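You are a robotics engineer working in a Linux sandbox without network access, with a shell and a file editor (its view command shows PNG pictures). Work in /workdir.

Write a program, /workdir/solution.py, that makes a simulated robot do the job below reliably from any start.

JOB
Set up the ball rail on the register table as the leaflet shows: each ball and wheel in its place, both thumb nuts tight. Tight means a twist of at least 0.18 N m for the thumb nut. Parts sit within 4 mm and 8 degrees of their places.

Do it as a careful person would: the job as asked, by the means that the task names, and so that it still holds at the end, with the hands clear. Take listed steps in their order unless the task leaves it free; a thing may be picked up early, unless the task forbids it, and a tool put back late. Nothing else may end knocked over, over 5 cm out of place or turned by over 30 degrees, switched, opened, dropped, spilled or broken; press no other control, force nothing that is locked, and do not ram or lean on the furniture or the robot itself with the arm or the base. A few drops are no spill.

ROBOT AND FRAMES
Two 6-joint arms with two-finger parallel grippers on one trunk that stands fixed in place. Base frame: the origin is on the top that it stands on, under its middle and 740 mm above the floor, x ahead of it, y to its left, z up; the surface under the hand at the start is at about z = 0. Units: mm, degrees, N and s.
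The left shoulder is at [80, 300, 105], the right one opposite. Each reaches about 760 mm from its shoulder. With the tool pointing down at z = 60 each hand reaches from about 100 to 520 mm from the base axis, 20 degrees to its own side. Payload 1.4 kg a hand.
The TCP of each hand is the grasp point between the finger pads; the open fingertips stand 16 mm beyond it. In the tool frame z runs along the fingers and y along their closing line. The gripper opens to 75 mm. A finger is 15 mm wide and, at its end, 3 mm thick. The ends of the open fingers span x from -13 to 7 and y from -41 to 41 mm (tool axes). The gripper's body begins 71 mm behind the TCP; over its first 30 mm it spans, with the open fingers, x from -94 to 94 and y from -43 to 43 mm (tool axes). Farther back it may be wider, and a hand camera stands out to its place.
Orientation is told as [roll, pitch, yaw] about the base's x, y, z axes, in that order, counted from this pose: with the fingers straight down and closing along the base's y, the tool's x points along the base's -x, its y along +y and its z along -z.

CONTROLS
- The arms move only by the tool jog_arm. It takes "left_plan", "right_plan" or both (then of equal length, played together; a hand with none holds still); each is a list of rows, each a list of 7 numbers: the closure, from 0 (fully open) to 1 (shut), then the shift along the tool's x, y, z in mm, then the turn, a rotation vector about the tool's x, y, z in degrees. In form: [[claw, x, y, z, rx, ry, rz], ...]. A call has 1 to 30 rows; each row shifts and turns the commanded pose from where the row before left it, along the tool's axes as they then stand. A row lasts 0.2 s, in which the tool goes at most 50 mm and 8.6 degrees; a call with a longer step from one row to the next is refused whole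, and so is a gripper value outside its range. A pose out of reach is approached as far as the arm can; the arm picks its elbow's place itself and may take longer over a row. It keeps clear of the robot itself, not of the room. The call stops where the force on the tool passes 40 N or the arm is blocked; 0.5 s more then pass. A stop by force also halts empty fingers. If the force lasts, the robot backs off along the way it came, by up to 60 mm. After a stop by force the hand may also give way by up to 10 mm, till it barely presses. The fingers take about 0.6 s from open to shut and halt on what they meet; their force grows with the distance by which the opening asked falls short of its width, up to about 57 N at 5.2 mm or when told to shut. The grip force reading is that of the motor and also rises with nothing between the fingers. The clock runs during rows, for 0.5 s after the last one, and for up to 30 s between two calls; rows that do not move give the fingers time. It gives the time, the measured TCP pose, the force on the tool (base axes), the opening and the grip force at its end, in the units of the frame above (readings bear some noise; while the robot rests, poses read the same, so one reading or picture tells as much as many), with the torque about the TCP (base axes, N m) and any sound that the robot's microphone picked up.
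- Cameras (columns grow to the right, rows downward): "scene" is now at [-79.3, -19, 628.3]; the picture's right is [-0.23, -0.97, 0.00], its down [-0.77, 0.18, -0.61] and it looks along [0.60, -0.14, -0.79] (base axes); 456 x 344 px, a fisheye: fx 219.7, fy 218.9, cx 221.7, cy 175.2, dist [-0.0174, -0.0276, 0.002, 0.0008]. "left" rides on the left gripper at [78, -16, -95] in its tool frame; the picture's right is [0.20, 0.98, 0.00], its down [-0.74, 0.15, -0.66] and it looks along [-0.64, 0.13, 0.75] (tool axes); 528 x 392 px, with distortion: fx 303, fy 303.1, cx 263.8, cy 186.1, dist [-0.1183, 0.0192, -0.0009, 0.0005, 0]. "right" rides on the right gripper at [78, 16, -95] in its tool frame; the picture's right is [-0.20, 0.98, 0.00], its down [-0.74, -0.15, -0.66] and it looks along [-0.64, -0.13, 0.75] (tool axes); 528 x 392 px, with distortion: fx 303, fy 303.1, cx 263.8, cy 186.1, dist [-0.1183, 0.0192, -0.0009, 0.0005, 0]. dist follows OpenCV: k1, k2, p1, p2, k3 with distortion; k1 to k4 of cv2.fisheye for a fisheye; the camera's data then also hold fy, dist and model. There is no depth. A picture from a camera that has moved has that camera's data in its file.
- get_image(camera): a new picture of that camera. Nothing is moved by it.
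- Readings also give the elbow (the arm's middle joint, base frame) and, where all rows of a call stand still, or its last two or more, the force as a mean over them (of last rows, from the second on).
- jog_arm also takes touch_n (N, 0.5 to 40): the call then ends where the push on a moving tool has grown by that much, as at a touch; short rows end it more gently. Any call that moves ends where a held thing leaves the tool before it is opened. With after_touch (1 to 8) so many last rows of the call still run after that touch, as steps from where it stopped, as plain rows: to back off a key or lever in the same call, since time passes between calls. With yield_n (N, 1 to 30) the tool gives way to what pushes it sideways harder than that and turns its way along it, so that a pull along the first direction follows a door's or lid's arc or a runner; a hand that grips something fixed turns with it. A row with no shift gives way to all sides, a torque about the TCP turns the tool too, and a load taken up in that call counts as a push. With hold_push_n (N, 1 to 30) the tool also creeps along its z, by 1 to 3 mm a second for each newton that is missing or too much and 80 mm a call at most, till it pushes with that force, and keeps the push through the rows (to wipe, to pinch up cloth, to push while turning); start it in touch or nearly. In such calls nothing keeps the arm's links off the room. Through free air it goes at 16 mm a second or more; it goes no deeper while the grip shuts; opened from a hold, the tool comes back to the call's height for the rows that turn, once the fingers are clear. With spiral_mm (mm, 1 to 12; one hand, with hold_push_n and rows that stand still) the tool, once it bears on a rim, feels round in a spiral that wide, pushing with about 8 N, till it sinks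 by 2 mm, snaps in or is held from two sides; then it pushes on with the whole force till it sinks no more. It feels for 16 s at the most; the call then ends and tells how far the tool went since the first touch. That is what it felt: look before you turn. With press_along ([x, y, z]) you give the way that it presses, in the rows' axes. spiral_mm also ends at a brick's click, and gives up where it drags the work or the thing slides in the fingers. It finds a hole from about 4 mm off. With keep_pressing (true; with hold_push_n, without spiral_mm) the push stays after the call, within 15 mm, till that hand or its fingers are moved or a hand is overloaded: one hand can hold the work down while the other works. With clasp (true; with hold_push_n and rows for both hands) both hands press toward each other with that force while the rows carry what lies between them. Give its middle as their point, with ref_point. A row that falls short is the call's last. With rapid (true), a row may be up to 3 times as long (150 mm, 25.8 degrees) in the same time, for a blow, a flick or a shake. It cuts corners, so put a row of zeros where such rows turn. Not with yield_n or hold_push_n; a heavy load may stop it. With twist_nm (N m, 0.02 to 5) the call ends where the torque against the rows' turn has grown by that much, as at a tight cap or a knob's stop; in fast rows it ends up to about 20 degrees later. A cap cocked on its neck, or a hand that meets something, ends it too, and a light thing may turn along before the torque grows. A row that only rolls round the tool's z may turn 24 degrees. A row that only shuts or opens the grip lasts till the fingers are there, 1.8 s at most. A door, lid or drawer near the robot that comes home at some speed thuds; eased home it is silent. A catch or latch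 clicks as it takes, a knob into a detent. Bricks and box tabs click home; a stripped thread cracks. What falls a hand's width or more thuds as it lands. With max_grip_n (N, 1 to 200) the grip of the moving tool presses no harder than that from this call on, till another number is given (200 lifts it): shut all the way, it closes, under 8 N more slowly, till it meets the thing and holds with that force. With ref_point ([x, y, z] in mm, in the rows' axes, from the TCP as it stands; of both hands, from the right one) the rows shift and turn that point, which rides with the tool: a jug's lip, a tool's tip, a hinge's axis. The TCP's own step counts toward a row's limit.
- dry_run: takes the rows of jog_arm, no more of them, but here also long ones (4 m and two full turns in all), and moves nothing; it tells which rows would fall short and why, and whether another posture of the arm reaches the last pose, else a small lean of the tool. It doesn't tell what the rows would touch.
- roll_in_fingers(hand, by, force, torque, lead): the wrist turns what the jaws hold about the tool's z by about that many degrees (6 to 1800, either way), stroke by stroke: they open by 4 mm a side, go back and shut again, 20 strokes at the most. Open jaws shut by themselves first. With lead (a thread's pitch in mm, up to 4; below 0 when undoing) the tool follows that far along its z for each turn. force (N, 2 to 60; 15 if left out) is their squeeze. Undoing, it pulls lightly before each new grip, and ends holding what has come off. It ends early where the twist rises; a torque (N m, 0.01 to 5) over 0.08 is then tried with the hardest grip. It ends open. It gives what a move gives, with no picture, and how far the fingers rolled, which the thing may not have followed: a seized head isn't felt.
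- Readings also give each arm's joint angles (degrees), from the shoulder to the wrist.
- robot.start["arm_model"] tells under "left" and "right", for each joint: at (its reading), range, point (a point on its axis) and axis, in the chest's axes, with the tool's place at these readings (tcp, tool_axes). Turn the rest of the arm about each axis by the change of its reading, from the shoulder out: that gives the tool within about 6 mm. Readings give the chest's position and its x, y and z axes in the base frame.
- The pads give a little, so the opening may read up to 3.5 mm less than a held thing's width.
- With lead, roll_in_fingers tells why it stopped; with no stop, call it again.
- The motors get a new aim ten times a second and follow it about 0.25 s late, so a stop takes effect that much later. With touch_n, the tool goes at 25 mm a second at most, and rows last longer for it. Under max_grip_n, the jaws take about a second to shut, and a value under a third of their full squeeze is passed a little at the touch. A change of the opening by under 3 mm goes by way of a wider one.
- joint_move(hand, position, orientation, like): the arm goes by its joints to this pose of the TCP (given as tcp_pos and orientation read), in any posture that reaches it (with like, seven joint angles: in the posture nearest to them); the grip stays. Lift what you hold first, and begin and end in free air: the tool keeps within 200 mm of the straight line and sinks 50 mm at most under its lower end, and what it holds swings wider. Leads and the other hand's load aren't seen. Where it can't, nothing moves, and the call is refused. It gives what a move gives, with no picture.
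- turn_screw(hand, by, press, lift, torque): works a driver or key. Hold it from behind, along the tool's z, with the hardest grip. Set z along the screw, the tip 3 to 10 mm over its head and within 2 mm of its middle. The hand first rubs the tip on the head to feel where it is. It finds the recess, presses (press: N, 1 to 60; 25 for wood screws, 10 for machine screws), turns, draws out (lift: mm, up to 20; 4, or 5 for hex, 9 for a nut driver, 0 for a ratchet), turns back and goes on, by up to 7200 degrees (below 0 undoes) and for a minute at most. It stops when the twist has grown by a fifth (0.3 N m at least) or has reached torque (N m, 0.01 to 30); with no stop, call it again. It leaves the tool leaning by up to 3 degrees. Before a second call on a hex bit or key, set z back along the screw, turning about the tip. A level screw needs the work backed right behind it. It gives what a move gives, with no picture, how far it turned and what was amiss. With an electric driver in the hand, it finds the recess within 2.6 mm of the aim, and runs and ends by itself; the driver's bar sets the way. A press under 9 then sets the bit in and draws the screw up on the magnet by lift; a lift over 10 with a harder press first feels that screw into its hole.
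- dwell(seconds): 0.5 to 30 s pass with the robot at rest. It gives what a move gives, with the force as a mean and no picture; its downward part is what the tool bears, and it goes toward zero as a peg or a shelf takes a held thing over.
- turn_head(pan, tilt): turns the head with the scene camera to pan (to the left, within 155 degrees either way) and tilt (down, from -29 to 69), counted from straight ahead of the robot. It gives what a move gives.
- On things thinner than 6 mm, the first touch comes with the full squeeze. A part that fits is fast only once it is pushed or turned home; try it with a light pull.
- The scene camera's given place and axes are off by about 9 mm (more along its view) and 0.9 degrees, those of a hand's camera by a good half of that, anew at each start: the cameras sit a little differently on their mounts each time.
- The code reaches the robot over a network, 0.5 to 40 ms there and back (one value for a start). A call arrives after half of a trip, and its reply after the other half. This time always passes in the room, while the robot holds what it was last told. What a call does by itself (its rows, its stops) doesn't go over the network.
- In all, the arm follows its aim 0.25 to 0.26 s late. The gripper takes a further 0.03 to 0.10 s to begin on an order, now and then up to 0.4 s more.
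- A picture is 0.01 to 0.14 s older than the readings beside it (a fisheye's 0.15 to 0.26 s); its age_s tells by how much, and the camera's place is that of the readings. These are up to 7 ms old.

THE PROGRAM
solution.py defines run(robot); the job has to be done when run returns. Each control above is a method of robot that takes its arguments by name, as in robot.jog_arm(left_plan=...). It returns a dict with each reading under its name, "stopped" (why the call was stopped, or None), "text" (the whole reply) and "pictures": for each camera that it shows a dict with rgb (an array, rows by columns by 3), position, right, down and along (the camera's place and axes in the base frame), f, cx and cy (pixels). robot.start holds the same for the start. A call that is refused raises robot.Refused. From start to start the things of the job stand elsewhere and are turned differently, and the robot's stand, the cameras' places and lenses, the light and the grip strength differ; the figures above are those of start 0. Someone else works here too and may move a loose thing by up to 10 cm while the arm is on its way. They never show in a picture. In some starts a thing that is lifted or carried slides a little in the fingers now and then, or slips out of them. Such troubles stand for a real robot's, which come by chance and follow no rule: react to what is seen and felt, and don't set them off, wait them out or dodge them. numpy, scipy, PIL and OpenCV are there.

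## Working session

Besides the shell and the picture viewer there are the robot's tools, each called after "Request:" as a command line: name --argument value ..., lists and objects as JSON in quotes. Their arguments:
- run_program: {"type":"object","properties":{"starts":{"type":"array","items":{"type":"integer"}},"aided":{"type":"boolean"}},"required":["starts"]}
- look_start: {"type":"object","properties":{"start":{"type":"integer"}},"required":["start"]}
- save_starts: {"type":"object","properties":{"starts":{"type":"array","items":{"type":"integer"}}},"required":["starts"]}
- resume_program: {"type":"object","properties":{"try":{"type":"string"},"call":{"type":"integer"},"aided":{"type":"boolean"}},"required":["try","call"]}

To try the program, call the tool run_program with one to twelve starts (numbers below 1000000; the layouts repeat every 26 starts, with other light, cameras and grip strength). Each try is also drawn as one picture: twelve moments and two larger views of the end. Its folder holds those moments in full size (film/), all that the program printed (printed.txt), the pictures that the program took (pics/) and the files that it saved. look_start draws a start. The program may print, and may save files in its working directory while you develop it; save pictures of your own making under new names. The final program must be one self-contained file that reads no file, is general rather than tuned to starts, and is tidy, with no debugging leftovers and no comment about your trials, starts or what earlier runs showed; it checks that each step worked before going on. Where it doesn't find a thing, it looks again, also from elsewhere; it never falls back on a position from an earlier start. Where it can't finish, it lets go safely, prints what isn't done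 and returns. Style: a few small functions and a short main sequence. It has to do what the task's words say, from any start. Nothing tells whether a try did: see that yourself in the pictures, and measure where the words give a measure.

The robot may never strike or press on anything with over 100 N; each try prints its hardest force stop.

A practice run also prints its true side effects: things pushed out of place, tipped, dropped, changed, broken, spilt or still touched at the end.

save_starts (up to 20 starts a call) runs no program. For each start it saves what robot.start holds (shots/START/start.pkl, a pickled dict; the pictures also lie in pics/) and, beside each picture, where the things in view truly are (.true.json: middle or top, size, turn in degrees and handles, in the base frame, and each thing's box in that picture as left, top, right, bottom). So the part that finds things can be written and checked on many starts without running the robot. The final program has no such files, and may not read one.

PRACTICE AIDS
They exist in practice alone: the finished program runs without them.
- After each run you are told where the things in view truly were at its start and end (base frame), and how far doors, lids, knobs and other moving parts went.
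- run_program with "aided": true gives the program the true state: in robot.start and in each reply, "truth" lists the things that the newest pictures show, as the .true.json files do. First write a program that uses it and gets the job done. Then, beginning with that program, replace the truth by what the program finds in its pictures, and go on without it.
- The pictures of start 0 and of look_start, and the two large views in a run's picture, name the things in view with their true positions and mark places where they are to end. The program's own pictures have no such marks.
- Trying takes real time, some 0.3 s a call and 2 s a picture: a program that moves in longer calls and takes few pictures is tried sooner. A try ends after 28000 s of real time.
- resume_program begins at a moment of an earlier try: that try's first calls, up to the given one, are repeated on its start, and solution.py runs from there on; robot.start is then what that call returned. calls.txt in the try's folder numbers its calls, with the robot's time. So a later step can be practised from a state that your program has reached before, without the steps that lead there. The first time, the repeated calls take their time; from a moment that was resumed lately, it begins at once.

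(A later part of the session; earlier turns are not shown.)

Request:
run_program --starts '[0]'

```text
start 0: the program ran to its end; ended at 18 s after 27 calls; force stops 0; side effects: rail wheel1 is still touched; picture: runs/003_start0/film.png
truly, at the start (base frame, mm): ball rail middle [288.0, -379.0, 13.0], turned 4.0 degrees; keeper bar middle [285.0, 240.0, 15.0], turned 0.0 degrees; steel ball middle [147.0, 125.0, 16.0], turned -90.0 degrees; glass ball middle [147.0, 167.0, 16.0], turned -90.0 degrees; rubber wheel middle [353.0, -241.0, 22.0], turned -90.0 degrees; brush wheel middle [353.0, -161.0, 22.0], turned -90.0 degrees; thumb nut middle [349.0, 155.0, 13.0], turned -157.0 degrees; thumb nut middle [358.0, 62.0, 13.0], turned 164.0 degrees; orange ink can middle [595.0, 285.0, 46.0], turned -80.0 degrees; colour strip middle [220.0, 375.0, 14.0], turned 0.0 degrees; post nut middle [345.0, 485.0, 12.0], turned -180.0 degrees; green ink can middle [585.0, 420.0, 46.0], turned -87.0 degrees; leaflet middle [515.0, -30.0, 133.0], turned -96.0 degrees; colour strip middle [220.0, 525.0, 14.0], turned 0.0 degrees; front cover middle [220.0, 600.0, 14.0], turned 0.0 degrees
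truly, at the end (base frame, mm): ball rail middle [288.0, -379.0, 13.0], turned 4.0 degrees; keeper bar middle [285.0, 240.0, 15.0], turned 0.0 degrees; steel ball middle [147.0, 125.0, 16.0], turned -90.0 degrees; glass ball middle [147.0, 167.0, 16.0], turned -90.0 degrees; rubber wheel middle [354.0, -240.0, 22.0], turned -90.0 degrees; brush wheel middle [353.0, -158.0, 24.0], turned -92.0 degrees; thumb nut middle [349.0, 155.0, 13.0], turned -157.0 degrees; thumb nut middle [358.0, 62.0, 13.0], turned 164.0 degrees; colour strip middle [220.0, 450.0, 14.0], turned 0.0 degrees; post nut middle [345.0, 485.0, 12.0], turned -180.0 degrees; colour strip middle [220.0, 375.0, 14.0], turned 0.0 degrees; colour strip middle [220.0, 525.0, 14.0], turned 0.0 degrees; front cover middle [220.0, 600.0, 14.0], turned 0.0 degrees; leaflet middle [515.0, -30.0, 133.0], turned -96.0 degrees; green ink can middle [585.0, 420.0, 46.0], turned -87.0 degrees; orange ink can middle [595.0, 285.0, 46.0], turned -80.0 degrees
idth: 74.9
right_grip_force: 0.1
right_joint angles: [0.4, 26.1, 0.0, 73.2, 82.8, 89.9, 0.4]
right_elbow: [195.9, -299.0, 342.1]
left joints allow a turn about the tool's z of: [130.0, -120.0]
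chest position: [0.1, -0.2, 105.0]
chest axes: [[1.0, 0.0, 0.0], [0.0, 1.0, 0.0], [0.0, 0.0, 1.0]]
head pan, tilt: [-13.3, 52.1]
left [440. 110. 225.] [0, -15, -8] -> [440.8, 162.1, 180.5] [-0.5, -12.0, -6.4] None [5.1, -1.3, 3.5] [19.4, 33.7, 0.0, 46.6, 87.9, 92.2, 12.8] [] 2.6
left [440.  20. 225.] [0, -15, -8] -> [441.1, 152.4, 179.6] [-0.6, -12.1, -6.4] None [-3.0, 1.9, -2.1] [20.6, 34.7, 0.0, 45.3, 88.2, 92.4, 14.0] [] 3.4
left [385.  20. 150.] [0, -15, -8] -> [384.0, 150.7, 106.6] [-0.6, -11.9, -6.3] None [6.0, -2.7, 1.3] [24.0, 17.1, 0.0, 88.2, 63.2, 93.0, 17.3] [] 4.5
left [385. 110. 150.] [0, -15, -8] -> [380.3, 240.5, 105.4] [-0.3, -11.8, -6.2] None [2.4, -0.2, -0.3] [10.2, 10.4, 0.0, 96.8, 61.0, 90.6, 3.9] [] 5.7
left [335. 110.  80.] [0, -15, -8] -> [327.0, 239.6, 36.2] [-0.5, -11.9, -6.4] None [4.4, -0.8, 0.8] [12.3, 2.3, 0.0, 121.9, 43.9, 90.7, 5.7] [] 6.8
left [335.  20.  80.] [0, -15, -8] -> [327.6, 149.2, 37.6] [-0.6, -12.0, -6.4] None [-3.3, 3.0, -1.9] [28.5, 9.2, 0.0, 114.0, 45.5, 93.9, 21.6] [] 8.0
taken dict_keys(['stopped', 'text', 'taken', 'pictures'])
left [300. 300. 150.] [0, 0, 0] -> [289.9, 428.6, 107.0] [-0.2, 2.6, 1.9] None [-2.8, -2.1, -2.4] [-24.9, 9.2, 0.0, 99.3, 74.0, 90.9, -23.0] [] 10.3
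right [ 350. -250.  200.] [0, 0, 0] -> [375.4, -275.2, 156.6] [0.2, 0.8, 0.1] None [0.0, -0.9, -0.8] [3.8, 21.1, 0.0, 72.3, 87.3, 89.7, 3.7] [] 11.2
right [ 430. -170.  225.] [0, -15, 5] -> [452.2, -196.5, 181.4] [0.3, -13.9, 5.1] None [-6.8, -2.5, -4.1] [14.6, 31.2, 0.0, 50.6, 84.4, 92.0, 9.2] [] 12.5
right [430. -80. 225.] [0, -15, 5] -> [451.9, -136.3, 179.2] [0.3, -14.1, 5.1] None [-2.4, -0.6, -1.2] [22.5, 37.9, 0.0, 40.1, 88.5, 93.8, 16.8] [] 13.7
right [375. -80. 150.] [0, -15, 5] -> [399.5, -136.8, 104.1] [0.4, -14.1, 5.1] None [2.7, 2.0, 1.2] [25.4, 19.7, 0.0, 85.3, 61.6, 94.5, 19.8] [] 14.8
right [ 375. -170.  150.] [0, -15, 5] -> [398.1, -226.8, 103.4] [0.0, -14.3, 4.8] None [4.8, 1.2, 1.9] [12.2, 12.6, 0.0, 94.7, 58.6, 91.8, 7.2] [] 15.9
right [ 325. -170.   90.] [0, -15, 5] -> [344.1, -227.8, 44.8] [0.2, -14.3, 5.1] None [2.4, 0.8, 0.7] [14.1, 3.8, 0.0, 118.4, 43.7, 92.0, 8.8] [] 17.1
right [325. -80.  90.] [0, -15, 5] -> [343.5, -207.7, 61.0] [-16.6, -13.5, 7.2] None [-2.3, -16.4, 10.0] [26.3, 9.4, 0.0, 109.5, 53.9, 110.0, 19.8] [] 18.2
```

```bash
cd /workdir && head -c 3000 runs/003_start0/printed.txt; ls runs/003_start0 runs/003_start0/pics runs/003_start0/film; cat runs/003_start0/calls.txt | cut -c1-300
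```

```text
/workdir/runs/003_start0 ['.link', 'solution.py', 'printed.txt', 'pics'] ['Refused', 'start']
left [350. 250. 200.] [0, 0, 0] -> [372.3, 273.1, 159.4] [-0.1, 0.7, -0.2] None [3.7, -0.2, 2.2] [4.2, 20.5, 0.0, 72.5, 87.7, 89.8, 4.0] [] 1.1
time: 1.1
left_tcp_pos: [372.3, 273.1, 159.4]
left_orientation: [-0.1, 0.7, -0.2]
left_ft_force: [3.7, -0.2, 2.2]
left_moment: [0.0, 0.0, -0.03]
left_width: 74.9
left_grip_force: 0.1
left_joint angles: [4.2, 20.5, 0.0, 72.5, 87.7, 89.8, 4.0]
left_elbow: [172.0, 292.1, 351.9]
left hand out of reach, approached as far as the arm can: row 3 (row 3: joint 4 at its end (1 is at the shoulder); short by 23.0 mm and 0.0 degrees)
right_tcp_pos: [394.8, -297.3, 123.4]
right_orientation: [0.0, 2.1, 0.0]
right_ft_force: [0.2, 0.0, 0.4]
right_moment: [0.03, -0.03, 0.03]
right_width: 74.9
right_grip_force: 0.1
right_joint angles: [0.4, 26.1, 0.0, 73.2, 82.8, 89.9, 0.4]
right_elbow: [195.9, -299.0, 342.1]
left joints allow a turn about the tool's z of: [130.0, -120.0]
chest position: [0.1, -0.2, 105.0]
chest axes: [[1.0, 0.0, 0.0], [0.0, 1.0, 0.0], [0.0, 0.0, 1.0]]
head pan, tilt: [-13.3, 52.1]
left [440. 110. 225.] [0, -15, -8] -> [440.8, 162.1, 180.5] [-0.5, -12.0, -6.4] None [5.1, -1.3, 3.5] [19.4, 33.7, 0.0, 46.6, 87.9, 92.2, 12.8] [] 2.6
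left [440.  20. 225.] [0, -15, -8] -> [441.1, 152.4, 179.6] [-0.6, -12.1, -6.4] None [-3.0, 1.9, -2.1] [20.6, 34.7, 0.0, 45.3, 88.2, 92.4, 14.0] [] 3.4
left [385.  20. 150.] [0, -15, -8] -> [384.0, 150.7, 106.6] [-0.6, -11.9, -6.3] None [6.0, -2.7, 1.3] [24.0, 17.1, 0.0, 88.2, 63.2, 93.0, 17.3] [] 4.5
left [385. 110. 150.] [0, -15, -8] -> [380.3, 240.5, 105.4] [-0.3, -11.8, -6.2] None [2.4, -0.2, -0.3] [10.2, 10.4, 0.0, 96.8, 61.0, 90.6, 3.9] [] 5.7
left [335. 110.  80.] [0, -15, -8] -> [327.0, 239.6, 36.2] [-0.5, -11.9, -6.4] None [4.4, -0.8, 0.8] [12.3, 2.3, 0.0, 121.9, 43.9, 90.7, 5.7] [] 6.8
left [335.  20.  80.] [0, -15, -8] -> [327.6, 149.2, 37.6] [-0.6, -12.0, -6.4] None [-3.3, 3.0, -1.9] [28.5, 9.2, 0.0, 114.0, 45.5, 93.9, 21.6] [] 8.0
taken dict_keys(['stopped', 'text', 'taken', 'pictures'])
left [300. 300. 150.] [0, 0, 0] -> [289.9, 428.6, 107.0] [-0.2, 2.6, 1.9] None [-2.8, -2.1, -2.4] [-24.9, 9.2, 0.0, 99.3, 74.0, 90.9, -23.0] [] 10.3
right [ 350. -250.  200.] [0, 0, 0] -> [375.4, -275.2, 156.6] [0.2, 0.8, 0.1] None [0.0, -0.9, -0.8] [3.8, 21.1, 0.0, 72.3, 87.3, 89.7, 3.7] [] 11.2
right [ 430. -170.  225.] [0, -15, 5] -> [452.2, -196.5, 181.4] [0.3, -13.9, 5.1] None [-6.8, -2.5, -4.1] [14.6, 31.2, 0.0, 50.6, 84.4, 92.0, 9.2] [] 12.5
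right [430. -80. 225.] [0, -15, 5] -> [451.9, -136.3, 179.2] [0.3, -14.1, 5.1] None [-2.4, -0.6, -1.2] [22.5, 37.9, 0.0, 40.1, 88.5, 93.8, 16.8] [] 13.7
right [375. -80. 150.] [0, -15, 5] -> [399.5, -136.8, 104.1] [0.4, -14.1, 5.1] None [2.7, 2.0, 1.2] [25.4, 19.7, 0.0, 85.3, 61.6, 94.5, 19.8] [] 14.8
right [ 375. -170.  150.] [0, -15, 5] -> [398.1, -226.8, 103.4] [0.0, -14.3, 4.8] None [4.8, 1.2, 1.9] [12.2, 12.6, 0.0, 94.7, 58.6, 91.8, 7.2] [] 15.runs/003_start0:
calls.txt
film
film.png
pics
printed.txt
solution.py

runs/003_start0/film:
00_0s.png
01_0s.png
02_6s.png
03_6s.png
04_6s.png
05_11s.png
06_11s.png
07_17s.png
08_17s.png
09_17s.png
10_18s.png
11_18s.png

runs/003_start0/pics:
000_left.json
000_left.png
000_right.json
000_right.png
000_scene.json
000_scene.png
003_left.json
003_left.png
005_left.json
005_left.png
007_left.json
007_left.png
010_left.json
010_left.png
012_left.json
012_left.png
014_left.json
014_left.png
019_right.json
019_right.png
021_right.json
021_right.png
023_right.json
023_right.png
025_right.json
025_right.png
028_right.json
028_right.png
030_right.json
030_right.png
1 1.1 s jog_arm
2 2.6 s jog_arm
3 2.7 s get_image
4 3.4 s jog_arm
5 3.4 s get_image
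6 4.5 s jog_arm
7 4.5 s get_image
8 5.7 s jog_arm
9 5.7 s get_image
10 6.8 s jog_arm
11 6.8 s get_image
12 8.0 s jog_arm
13 8.0 s get_image
14 10.3 s jog_arm
15 11.2 s jog_arm
16 12.5 s jog_arm
17 12.5 s get_image
18 13.7 s jog_arm
19 13.7 s get_image
20 14.8 s jog_arm
21 14.8 s get_image
22 15.9 s jog_arm
23 15.9 s get_image
24 17.1 s jog_arm
25 17.1 s get_image
26 18.2 s jog_arm
27 18.2 s get_image
```

View /workdir/runs/003_start0/film.png

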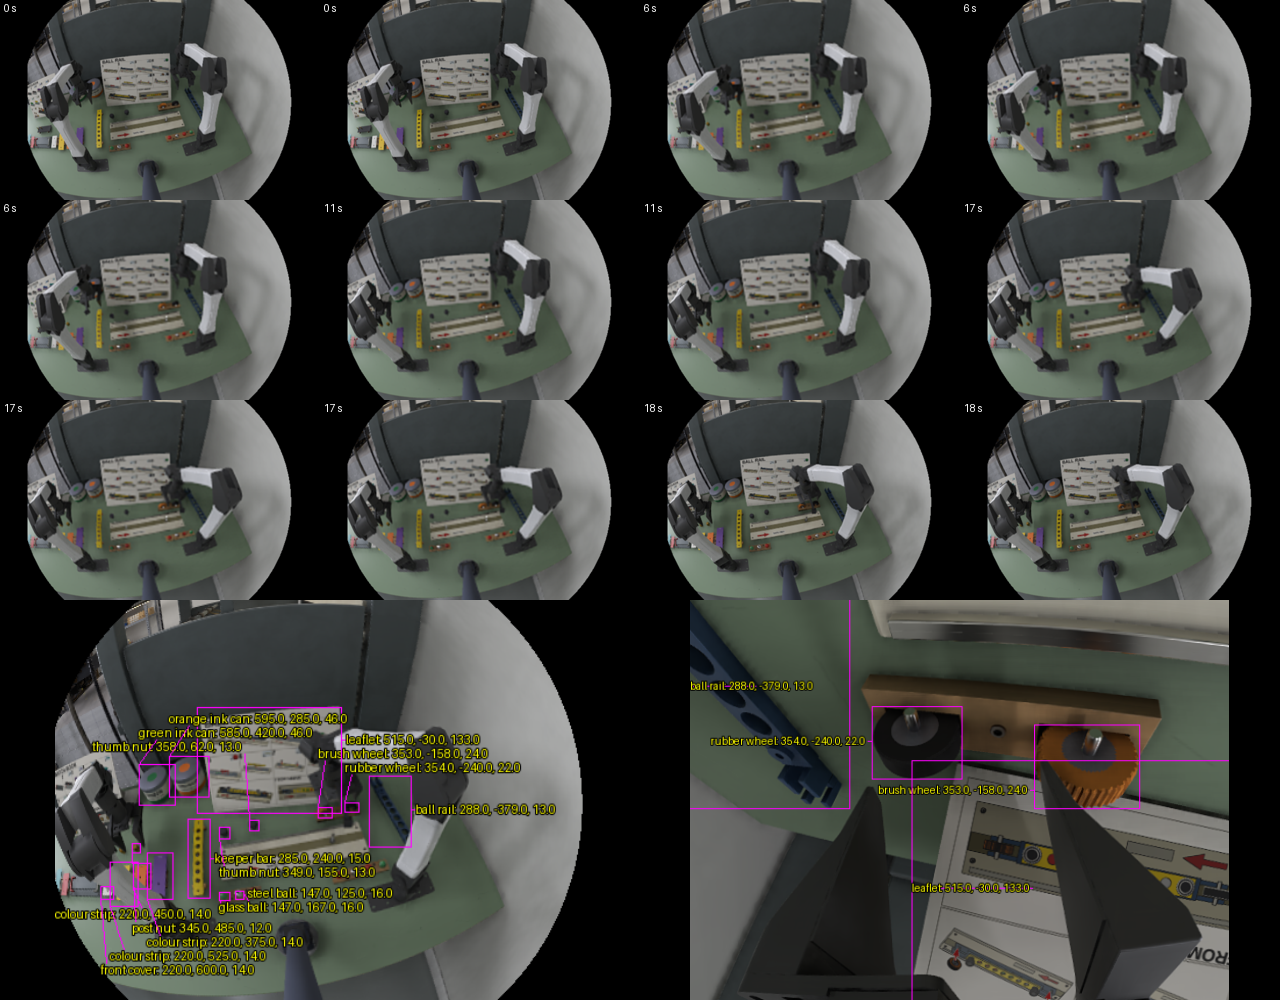

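```bash
cd /workdir && cat > mont.py <<'EOF'
import sys,cv2,numpy as np
# usage: mont.py out cols scale flip files...
out,cols,sc,flip=sys.argv[1],int(sys.argv[2]),float(sys.argv[3]),int(sys.argv[4])
ims=[]
for f in sys.argv[5:]:
    im=cv2.imread(f)
    if flip and 'scene' not in f: im=im[::-1,::-1].copy()
    im=cv2.resize(im,None,fx=sc,fy=sc,interpolation=cv2.INTER_CUBIC if sc>=1 else cv2.INTER_AREA)
    cv2.putText(im,f.split('/')[-1][:-4] if 'shots' not in f else f.split('/')[1],(3,14),0,0.5,(0,255,255),1)
    ims.append(im)
H=max(i.shape[0] for i in ims);W=max(i.shape[1] for i in ims)
rows=(len(ims)+cols-1)//cols
M=np.zeros((rows*H,cols*W,3),np.uint8)
for k,i in enumerate(ims): M[k//cols*H:k//cols*H+i.shape[0],k%cols*W:k%cols*W+i.shape[1]]=i
cv2.imwrite(out,M)
EOF
P=runs/003_start0/pics; python3 mont.py v/m.png 3 1 1 $P/0{03,05,07,10,12,14}_left.png $P/0{19,21,23,25,28,30}_right.png
```

```text
(no output)
```

View /workdir/v/m.png

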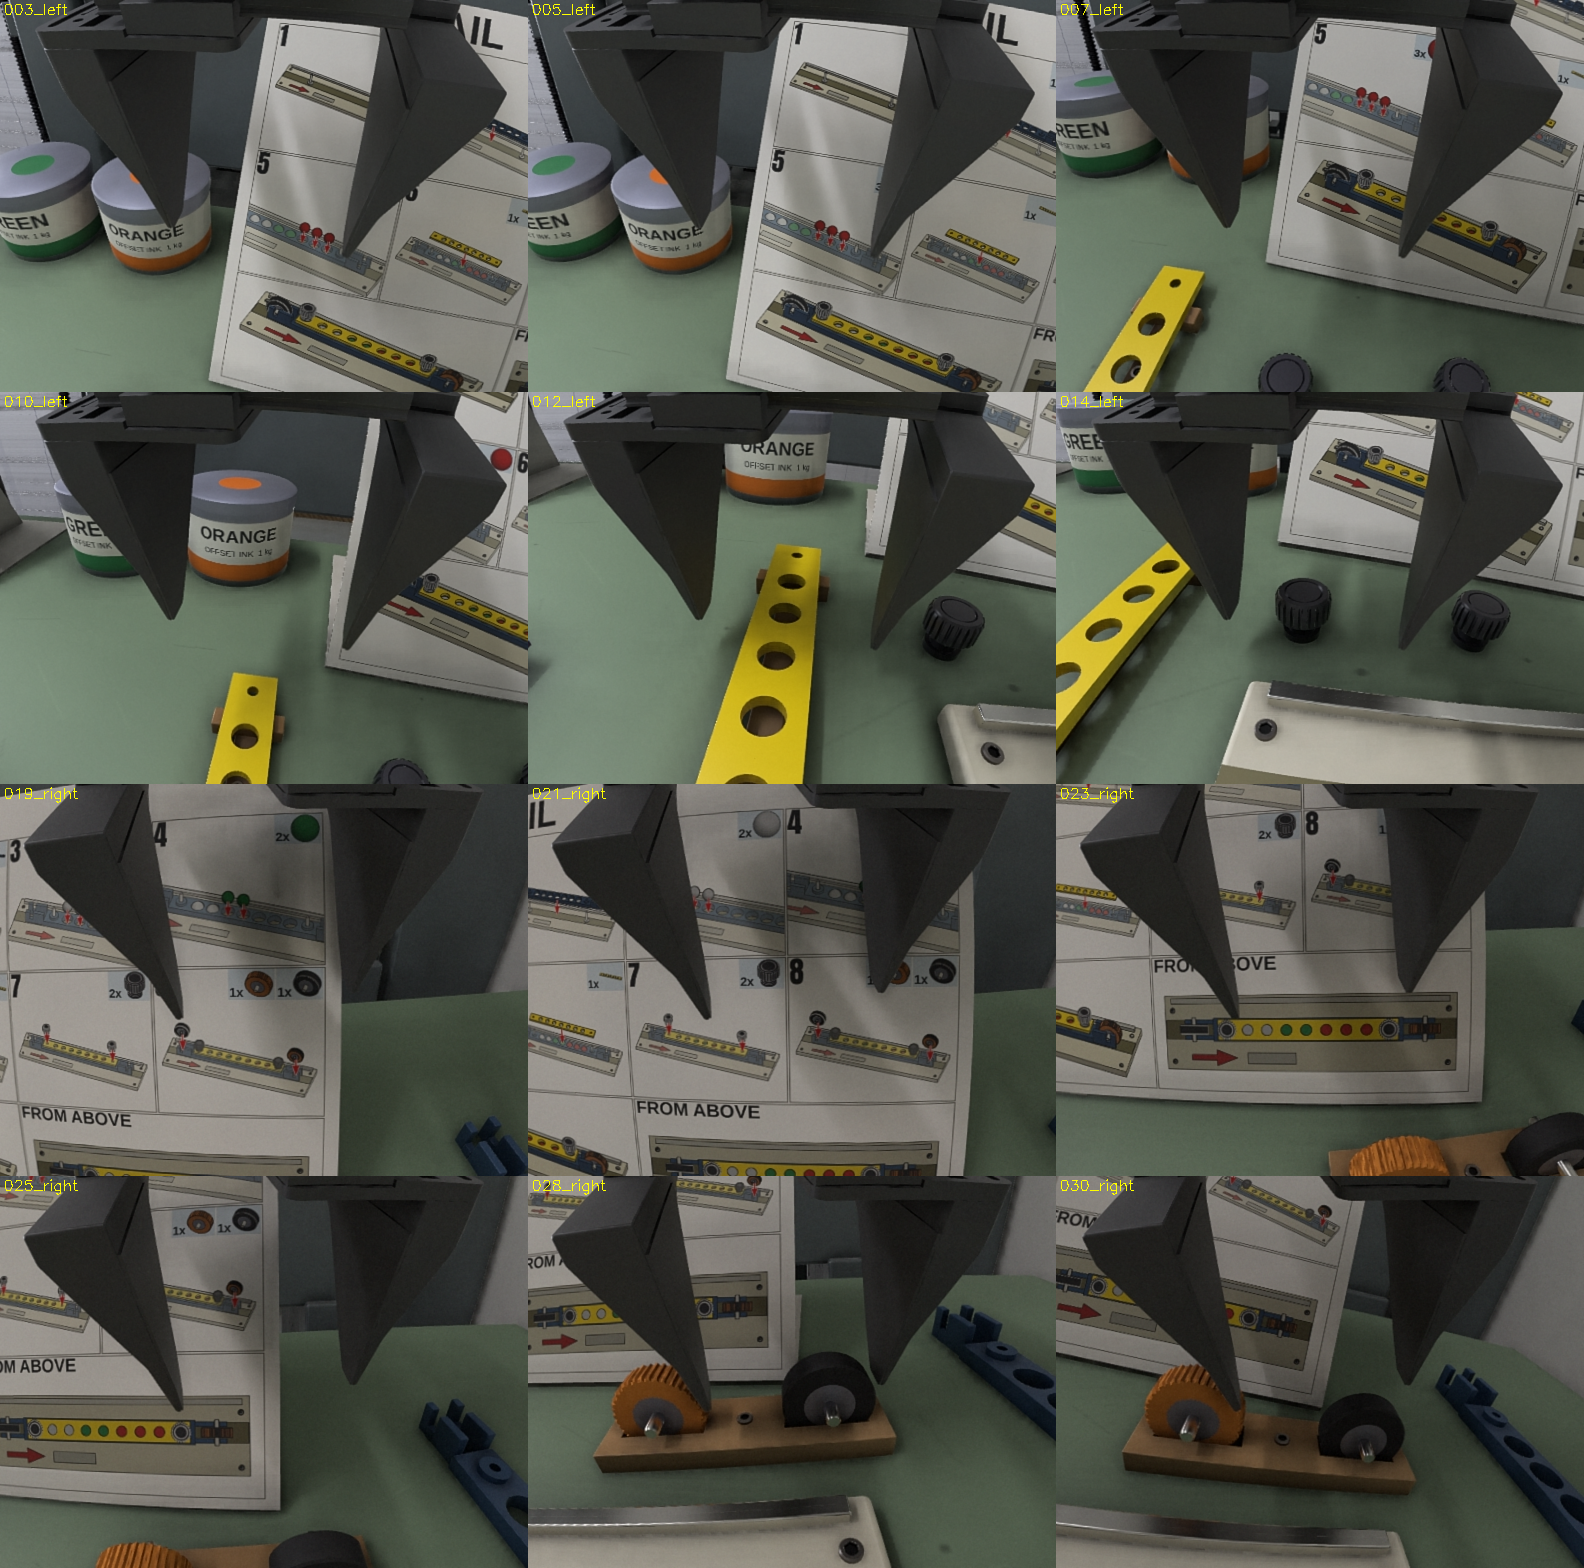

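```bash
cd /workdir && cat > cam.py <<'EOF'
import numpy as np, cv2, json, pickle
def load(path):
    c=json.load(open(path.replace('.png','.json')))
    c={k:(np.array(v) if isinstance(v,list) else v) for k,v in c.items()}
    c['rgb']=cv2.imread(path)[...,::-1].copy()
    return c
def project(c,P):
    P=np.asarray(P,float)
    q=(P-c['position'])@np.array([c['right'],c['down'],c['along']]).T
    x,y,z=q[...,0],q[...,1],q[...,2]
    d=c['dist']
    if c['model']=='fisheye':
        r=np.hypot(x,y)+1e-9; t=np.arctan2(r,z)
        s=t*(1+d[0]*t**2+d[1]*t**4+d[2]*t**6+d[3]*t**8)/r
        u,v=x*s,y*s
    else:
        a,b=x/z,y/z; r2=a*a+b*b; k=1+d[0]*r2+d[1]*r2**2+d[4]*r2**3
        u=a*k+2*d[2]*a*b+d[3]*(r2+2*a*a); v=b*k+d[2]*(r2+2*b*b)+2*d[3]*a*b
    return np.stack([c['f']*u+c['cx'],c['fy']*v+c['cy']],-1)
def top(c,x0,x1,y0,y1,z,res=1.0):
    xs=np.arange(x1,x0,-res); ys=np.arange(y1,y0,-res)
    X,Y=np.meshgrid(xs,ys,indexing='ij')
    uv=project(c,np.stack([X,Y,np.full_like(X,z)],-1)).astype(np.float32)
    return cv2.remap(c['rgb'],uv[...,0],uv[...,1],cv2.INTER_CUBIC)
EOF
python3 -c "
from cam import *
ims=[]
for s in range(20):
    d=pickle.load(open(f'shots/{s}/start.pkl','rb'))
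    im=top(d['pictures']['scene'],60,760,-500,400,10,1.8)[...,::-1].copy()
    cv2.putText(im,str(s),(3,14),0,0.5,(0,255,255),1); ims.append(im)
for k in range(2):
    a=ims[k*12:k*12+12]
    while len(a)%3: a.append(a[0]*0)
    cv2.imwrite(f'v/m{k}.png',np.vstack([np.hstack(a[i:i+3]) for i in range(0,len(a),3)]))
"
```

```text
(no output)
```

View /workdir/v/m0.png

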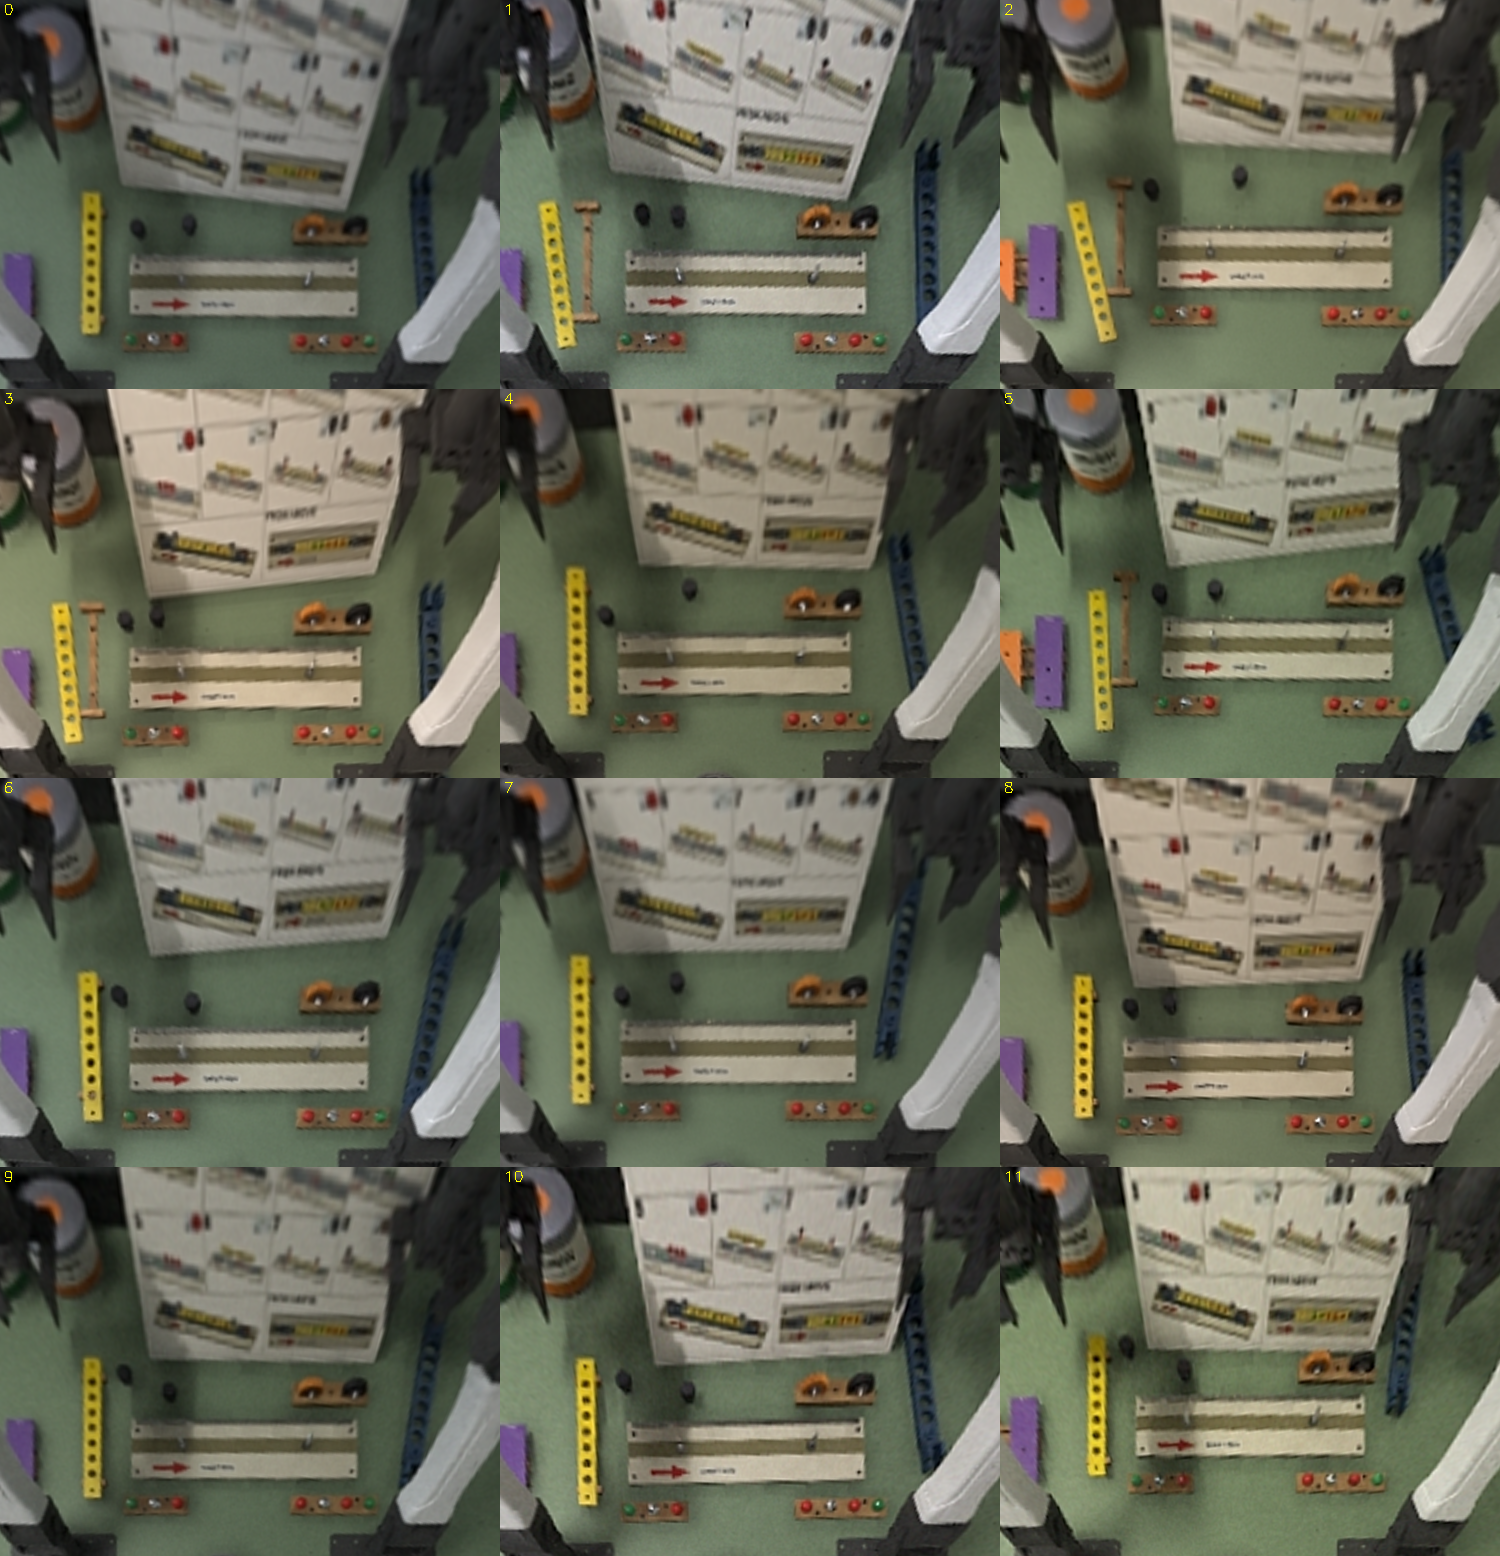

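View /workdir/v/m1.png

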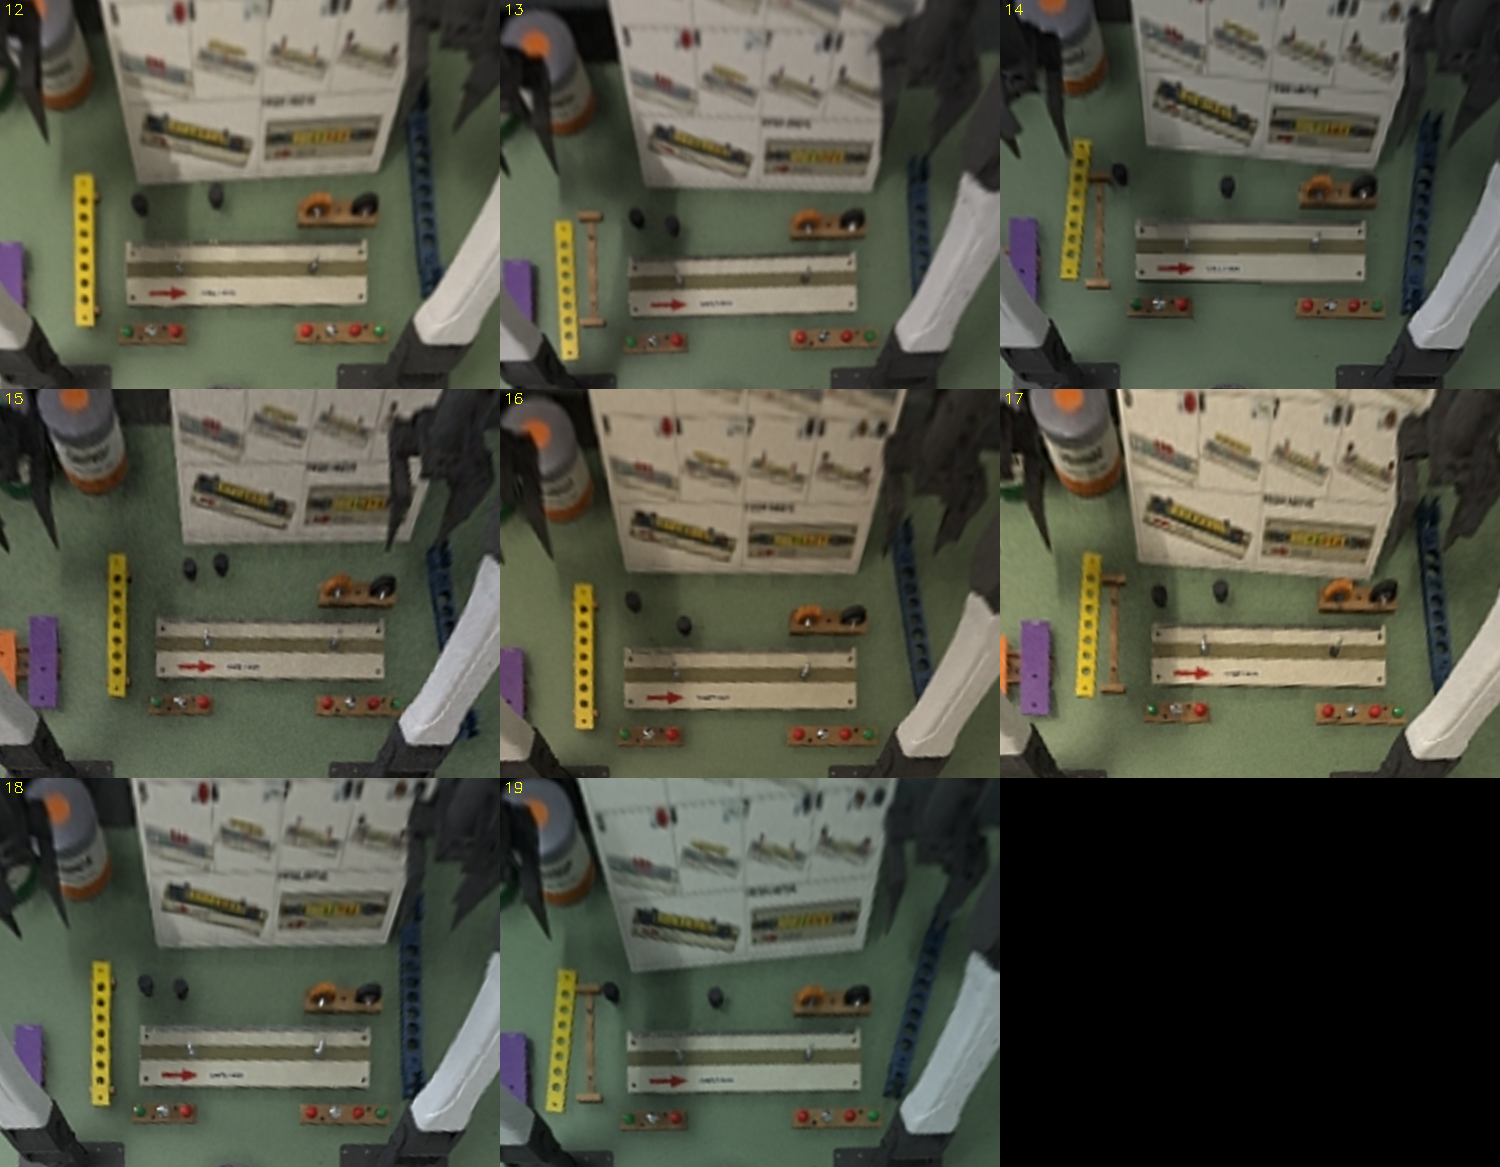

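```bash
cd /workdir && cat > devlib.py <<'EOF'
import numpy as np, pickle, time
from scipy.spatial.transform import Rotation as Rot
R0=np.diag([-1.,1,-1])
def ori(o): return Rot.from_euler('xyz',o,degrees=True).as_matrix()@R0
def eul(R): return Rot.from_matrix(R@R0).as_euler('xyz',degrees=True)
def rv(v): return Rot.from_rotvec(v,degrees=True).as_matrix()
def lg(R): return Rot.from_matrix(R).as_rotvec(degrees=True)
def pose(yaw,lean=0,leandir=None):
    d=np.radians(yaw if leandir is None else leandir)
    return rv(-lean*np.array([-np.sin(d),np.cos(d),0]))@rv([0,0,yaw])@R0
class Dev:
    def __init__(s,robot):
        s.robot=robot; s.st=dict(robot.start); s.log=[]; s.claw={'left':0,'right':0}; s.n=0
    def meas(s,h): return np.array(s.st[h+'_tcp_pos']),ori(s.st[h+'_orientation'])
    def call(s,name,**kw):
        r=getattr(s.robot,name)(**kw); s.st.update({k:v for k,v in r.items() if k!='pictures'}); s.n+=1
        return r
    def jog(s,h,rows,**kw):
        r=s.call('jog_arm',**{h+'_plan':[[float(x) for x in row] for row in rows]},**kw)
        for l in r['text'].split('\n'):
            if 'reach' in l or 'stop' in l or 'sound' in l or 'heard' in l: print('   !',l)
        return r
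    def rel(s,h,dp,drv=(0,0,0),step=30,**kw):
        p0,R=s.meas(h); dp=np.array(dp,float); drv=np.array(drv,float)
        n=int(max(np.linalg.norm(dp)/step,np.linalg.norm(drv)/7))+1
        rows=[]
        for i in range(n):
            rows.append([s.claw[h],*(R.T@dp/n),*(drv/n)]); R=R@rv(drv/n)
        return s.jog(h,rows,**kw)
    def go(s,h,p,R,n=1,**kw):
        for i in range(n):
            p0,Ra=s.meas(h)
            r=s.rel(h,np.array(p)-p0,lg(Ra.T@R),**kw)
            p1,R1=s.meas(h)
            print(s.n,h,np.round(p,1),'err',np.round(p1-p,1),np.round(lg(R1@R.T),1),r['stopped'],r[h+'_ft_force'],r[h+'_joint angles'])
        return r
    def pic(s,c,tag=''):
        r=s.robot.get_image(camera=c); s.n+=1
        s.log.append(dict(tag=tag,cam=c,pic=r['pictures'][c],st={k:v for k,v in s.st.items() if k!='pictures'},truth=r.get('truth')))
        return r['pictures'][c]
    def save(s): pickle.dump(s.log,open('log.pkl','wb'))
EOF
cat > solution.py <<'EOF'
import sys; sys.path.insert(0,'/workdir')
from devlib import *
def run(robot):
    t0=time.time()
    d=Dev(robot)
    try:
        d.call('turn_head',pan=0,tilt=62); d.pic('scene')
        h='right'
        for p,yaw,lean in [([330,-375,110],0,0),([330,-375,60],0,0),([410,-372,60],0,0),([430,-370,60],60,0),([300,-375,70],-60,0),
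                      ([270,-250,110],0,0),([250,-150,110],0,0),([250,-150,110],45,0),([250,-150,110],90,0),([250,-150,70],90,0),([250,-40,100],90,0),([250,-40,55],90,0),([250,40,70],90,5),
                      ([250,-100,100],0,0),([220,-150,70],0,20),([345,-200,80],0,0),([345,-200,80],90,0),([200,-200,100],60,0),([150,-190,70],60,0),([250,-330,110],0,0)]:
            d.go(h,p,pose(yaw,lean),2); d.pic(h)
        h='left'
        for p,yaw,lean in [([300,240,110],0,0),([370,240,50],0,0),([345,150,70],0,0),([345,100,90],-45,0),([250,80,110],-90,0),([250,0,100],-90,0),([230,110,80],0,0),([150,125,70],-60,0),([150,125,70],-90,0),([250,300,110],0,0)]:
            d.go(h,p,pose(yaw,lean),2); d.pic(h)
        d.pic('scene')
    finally:
        d.save(); print('real',time.time()-t0)
EOF
```

```text
(no output)
```

Request:
run_program --starts '[0]'

```text
start 0: the program ran to its end; ended at 78 s after 93 calls; force stops 0; side effects: none; picture: runs/004_start0/film.png
truly, at the start (base frame, mm): ball rail middle [288.0, -379.0, 13.0], turned 4.0 degrees; keeper bar middle [285.0, 240.0, 15.0], turned 0.0 degrees; steel ball middle [147.0, 125.0, 16.0], turned -90.0 degrees; glass ball middle [147.0, 167.0, 16.0], turned -90.0 degrees; rubber wheel middle [353.0, -241.0, 22.0], turned -90.0 degrees; brush wheel middle [353.0, -161.0, 22.0], turned -90.0 degrees; thumb nut middle [349.0, 155.0, 13.0], turned -157.0 degrees; thumb nut middle [358.0, 62.0, 13.0], turned 164.0 degrees; orange ink can middle [595.0, 285.0, 46.0], turned -80.0 degrees; colour strip middle [220.0, 375.0, 14.0], turned 0.0 degrees; post nut middle [345.0, 485.0, 12.0], turned -180.0 degrees; green ink can middle [585.0, 420.0, 46.0], turned -87.0 degrees; leaflet middle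 [515.0, -30.0, 133.0], turned -96.0 degrees; colour strip middle [220.0, 525.0, 14.0], turned 0.0 degrees; front cover middle [220.0, 600.0, 14.0], turned 0.0 degrees
truly, at the end (base frame, mm): ball rail middle [288.0, -379.0, 13.0], turned 4.0 degrees; keeper bar middle [285.0, 240.0, 15.0], turned 0.0 degrees; rubber wheel middle [353.0, -241.0, 22.0], turned -90.0 degrees; brush wheel middle [353.0, -161.0, 22.0], turned -90.0 degrees; thumb nut middle [349.0, 155.0, 13.0], turned -157.0 degrees; thumb nut middle [358.0, 62.0, 13.0], turned 164.0 degrees; colour strip middle [220.0, 375.0, 14.0], turned 0.0 degrees; colour strip middle [220.0, 450.0, 14.0], turned 0.0 degrees; post nut middle [345.0, 485.0, 12.0], turned -180.0 degrees; colour strip middle [220.0, 525.0, 14.0], turned 0.0 degrees; post nut middle [345.0, 550.0, 12.0], turned -180.0 degrees; orange ink can middle [595.0, 285.0, 46.0], turned -80.0 degrees; green ink can middle [585.0, 420.0, 46.0], turned -87.0 degrees; leaflet middle [515.0, -30.0, 133.0], turned -96.0 degrees
eft [300 240 110] err [-0.1  0.6  0.4] [-0.1  0.2  0. ] None [4.3, 0.0, 1.5] [11.8, 4.2, 0.0, 103.7, 72.4, 89.9, 11.8]
64 left [300 240 110] err [-0.8  0.  -0.3] [0.  0.1 0. ] None [0.6, -0.2, 0.9] [11.9, 3.9, 0.0, 104.0, 72.1, 90.0, 11.9]
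66 left [370 240  50] err [ 0.1 -1.   1. ] [ 0.  -0.1  0. ] None [-4.1, 0.2, -1.2] [9.7, 20.9, 0.0, 96.7, 62.4, 90.0, 9.7]
67 left [370 240  50] err [0.9 0.1 1.1] [ 0.  -0.2  0. ] None [-0.5, -1.3, 0.5] [9.6, 20.9, 0.0, 96.7, 62.3, 90.0, 9.6]
69 left [345 150  70] err [-1.3  1.4 -3.6] [-0.2  0.1 -0.1] None [-1.7, 0.1, -0.1] [24.3, 20.3, 0.0, 94.0, 65.7, 89.8, 24.2]
70 left [345 150  70] err [ 1.3 -0.6  1.7] [-0.4 -0.3 -0.1] None [-1.2, 1.1, -0.2] [24.4, 20.4, 0.0, 92.5, 66.6, 89.8, 24.3]
72 left [345 100  90] err [0.3 0.4 0.5] [ 0.6 -0.1  0.3] None [-2.9, 2.3, -1.2] [36.3, 27.2, 0.0, 78.7, 74.3, 90.5, -8.4]
73 left [345 100  90] err [ 0.7 -1.1 -0.2] [-0.1  0.1 -0.1] None [1.4, -1.0, 0.5] [36.2, 27.2, 0.0, 78.7, 74.1, 89.9, -8.9]
75 left [250  80 110] err [ 0.3  0.3 -1.4] [0.3 0.4 0.4] None [2.6, -3.8, 2.6] [54.1, 12.1, 0.0, 94.9, 73.4, 89.8, -35.6]
76 left [250  80 110] err [-1.2  1.  -0.2] [-0.   0.2 -0. ] None [0.3, 0.4, -0.2] [54.3, 11.4, 0.0, 95.4, 73.2, 89.8, -35.7]
78 left [250   0 100] err [0.7 0.8 2.5] [-0.4  0.  -0.2] None [-2.7, 6.6, -1.9] [60.9, 26.8, 0.0, 76.4, 76.4, 89.8, -29.3]
79 left [250   0 100] err [ 0.1 -0.6  0.4] [-0.  -0.3 -0.2] None [-1.0, 1.7, -0.2] [61.3, 27.3, 0.0, 76.2, 76.4, 90.2, -29.0]
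81 left [230 110  80] err [-1.4 -1.3 -1.7] [ 0.5  0.2 -0.3] None [2.2, -1.8, 1.4] [42.1, 4.5, 0.0, 110.6, 65.3, 90.2, 41.9]
82 left [230 110  80] err [-0.7  0.3 -1.2] [ 0.2 -0.2  0.1] None [-0.7, -1.8, -0.1] [41.8, 3.9, 0.0, 111.1, 65.0, 90.2, 41.9]
84 left [150 125  70] err [ 1.2 -0.7  0.5] [-0.3 -0.1  0.4] None [2.8, -3.4, 2.0] [62.0, -5.5, 0.0, 122.3, 62.9, 90.0, 2.4]
85 left [150 125  70] err [ 0.4  0.4 -0.2] [-0.2 -0.   0.2] None [1.1, -0.8, 1.3] [62.1, -5.6, 0.0, 122.6, 62.9, 89.9, 2.2]
87 left [150 125  70] err [-0.9  0.1 -0.6] [ 0.1  0.1 -0.3] None [0.6, -2.6, -1.0] [67.9, -6.2, 0.0, 123.2, 63.1, 90.0, -22.4]
88 left [150 125  70] err [-0.7  0.6 -0.5] [ 0.2  0.1 -0.2] None [0.6, 1.0, -1.2] [67.8, -6.2, 0.0, 123.2, 63.3, 90.0, -22.4]
90 left [250 300 110] err [ 0.1 -0.5  0.2] [ 0.  -0.2  0. ] None [-4.6, -0.7, -2.8] [0.1, -8.4, 0.0, 115.6, 72.5, 90.0, 0.1]
91 left [250 300 110] err [ 0.4 -0.6  0.3] [ 0.  -0.3  0. ] None [-1.4, -0.6, -0.8] [0.1, -8.4, 0.0, 115.6, 72.5, 90.0, 0.1]
real 118.40719962120056
```

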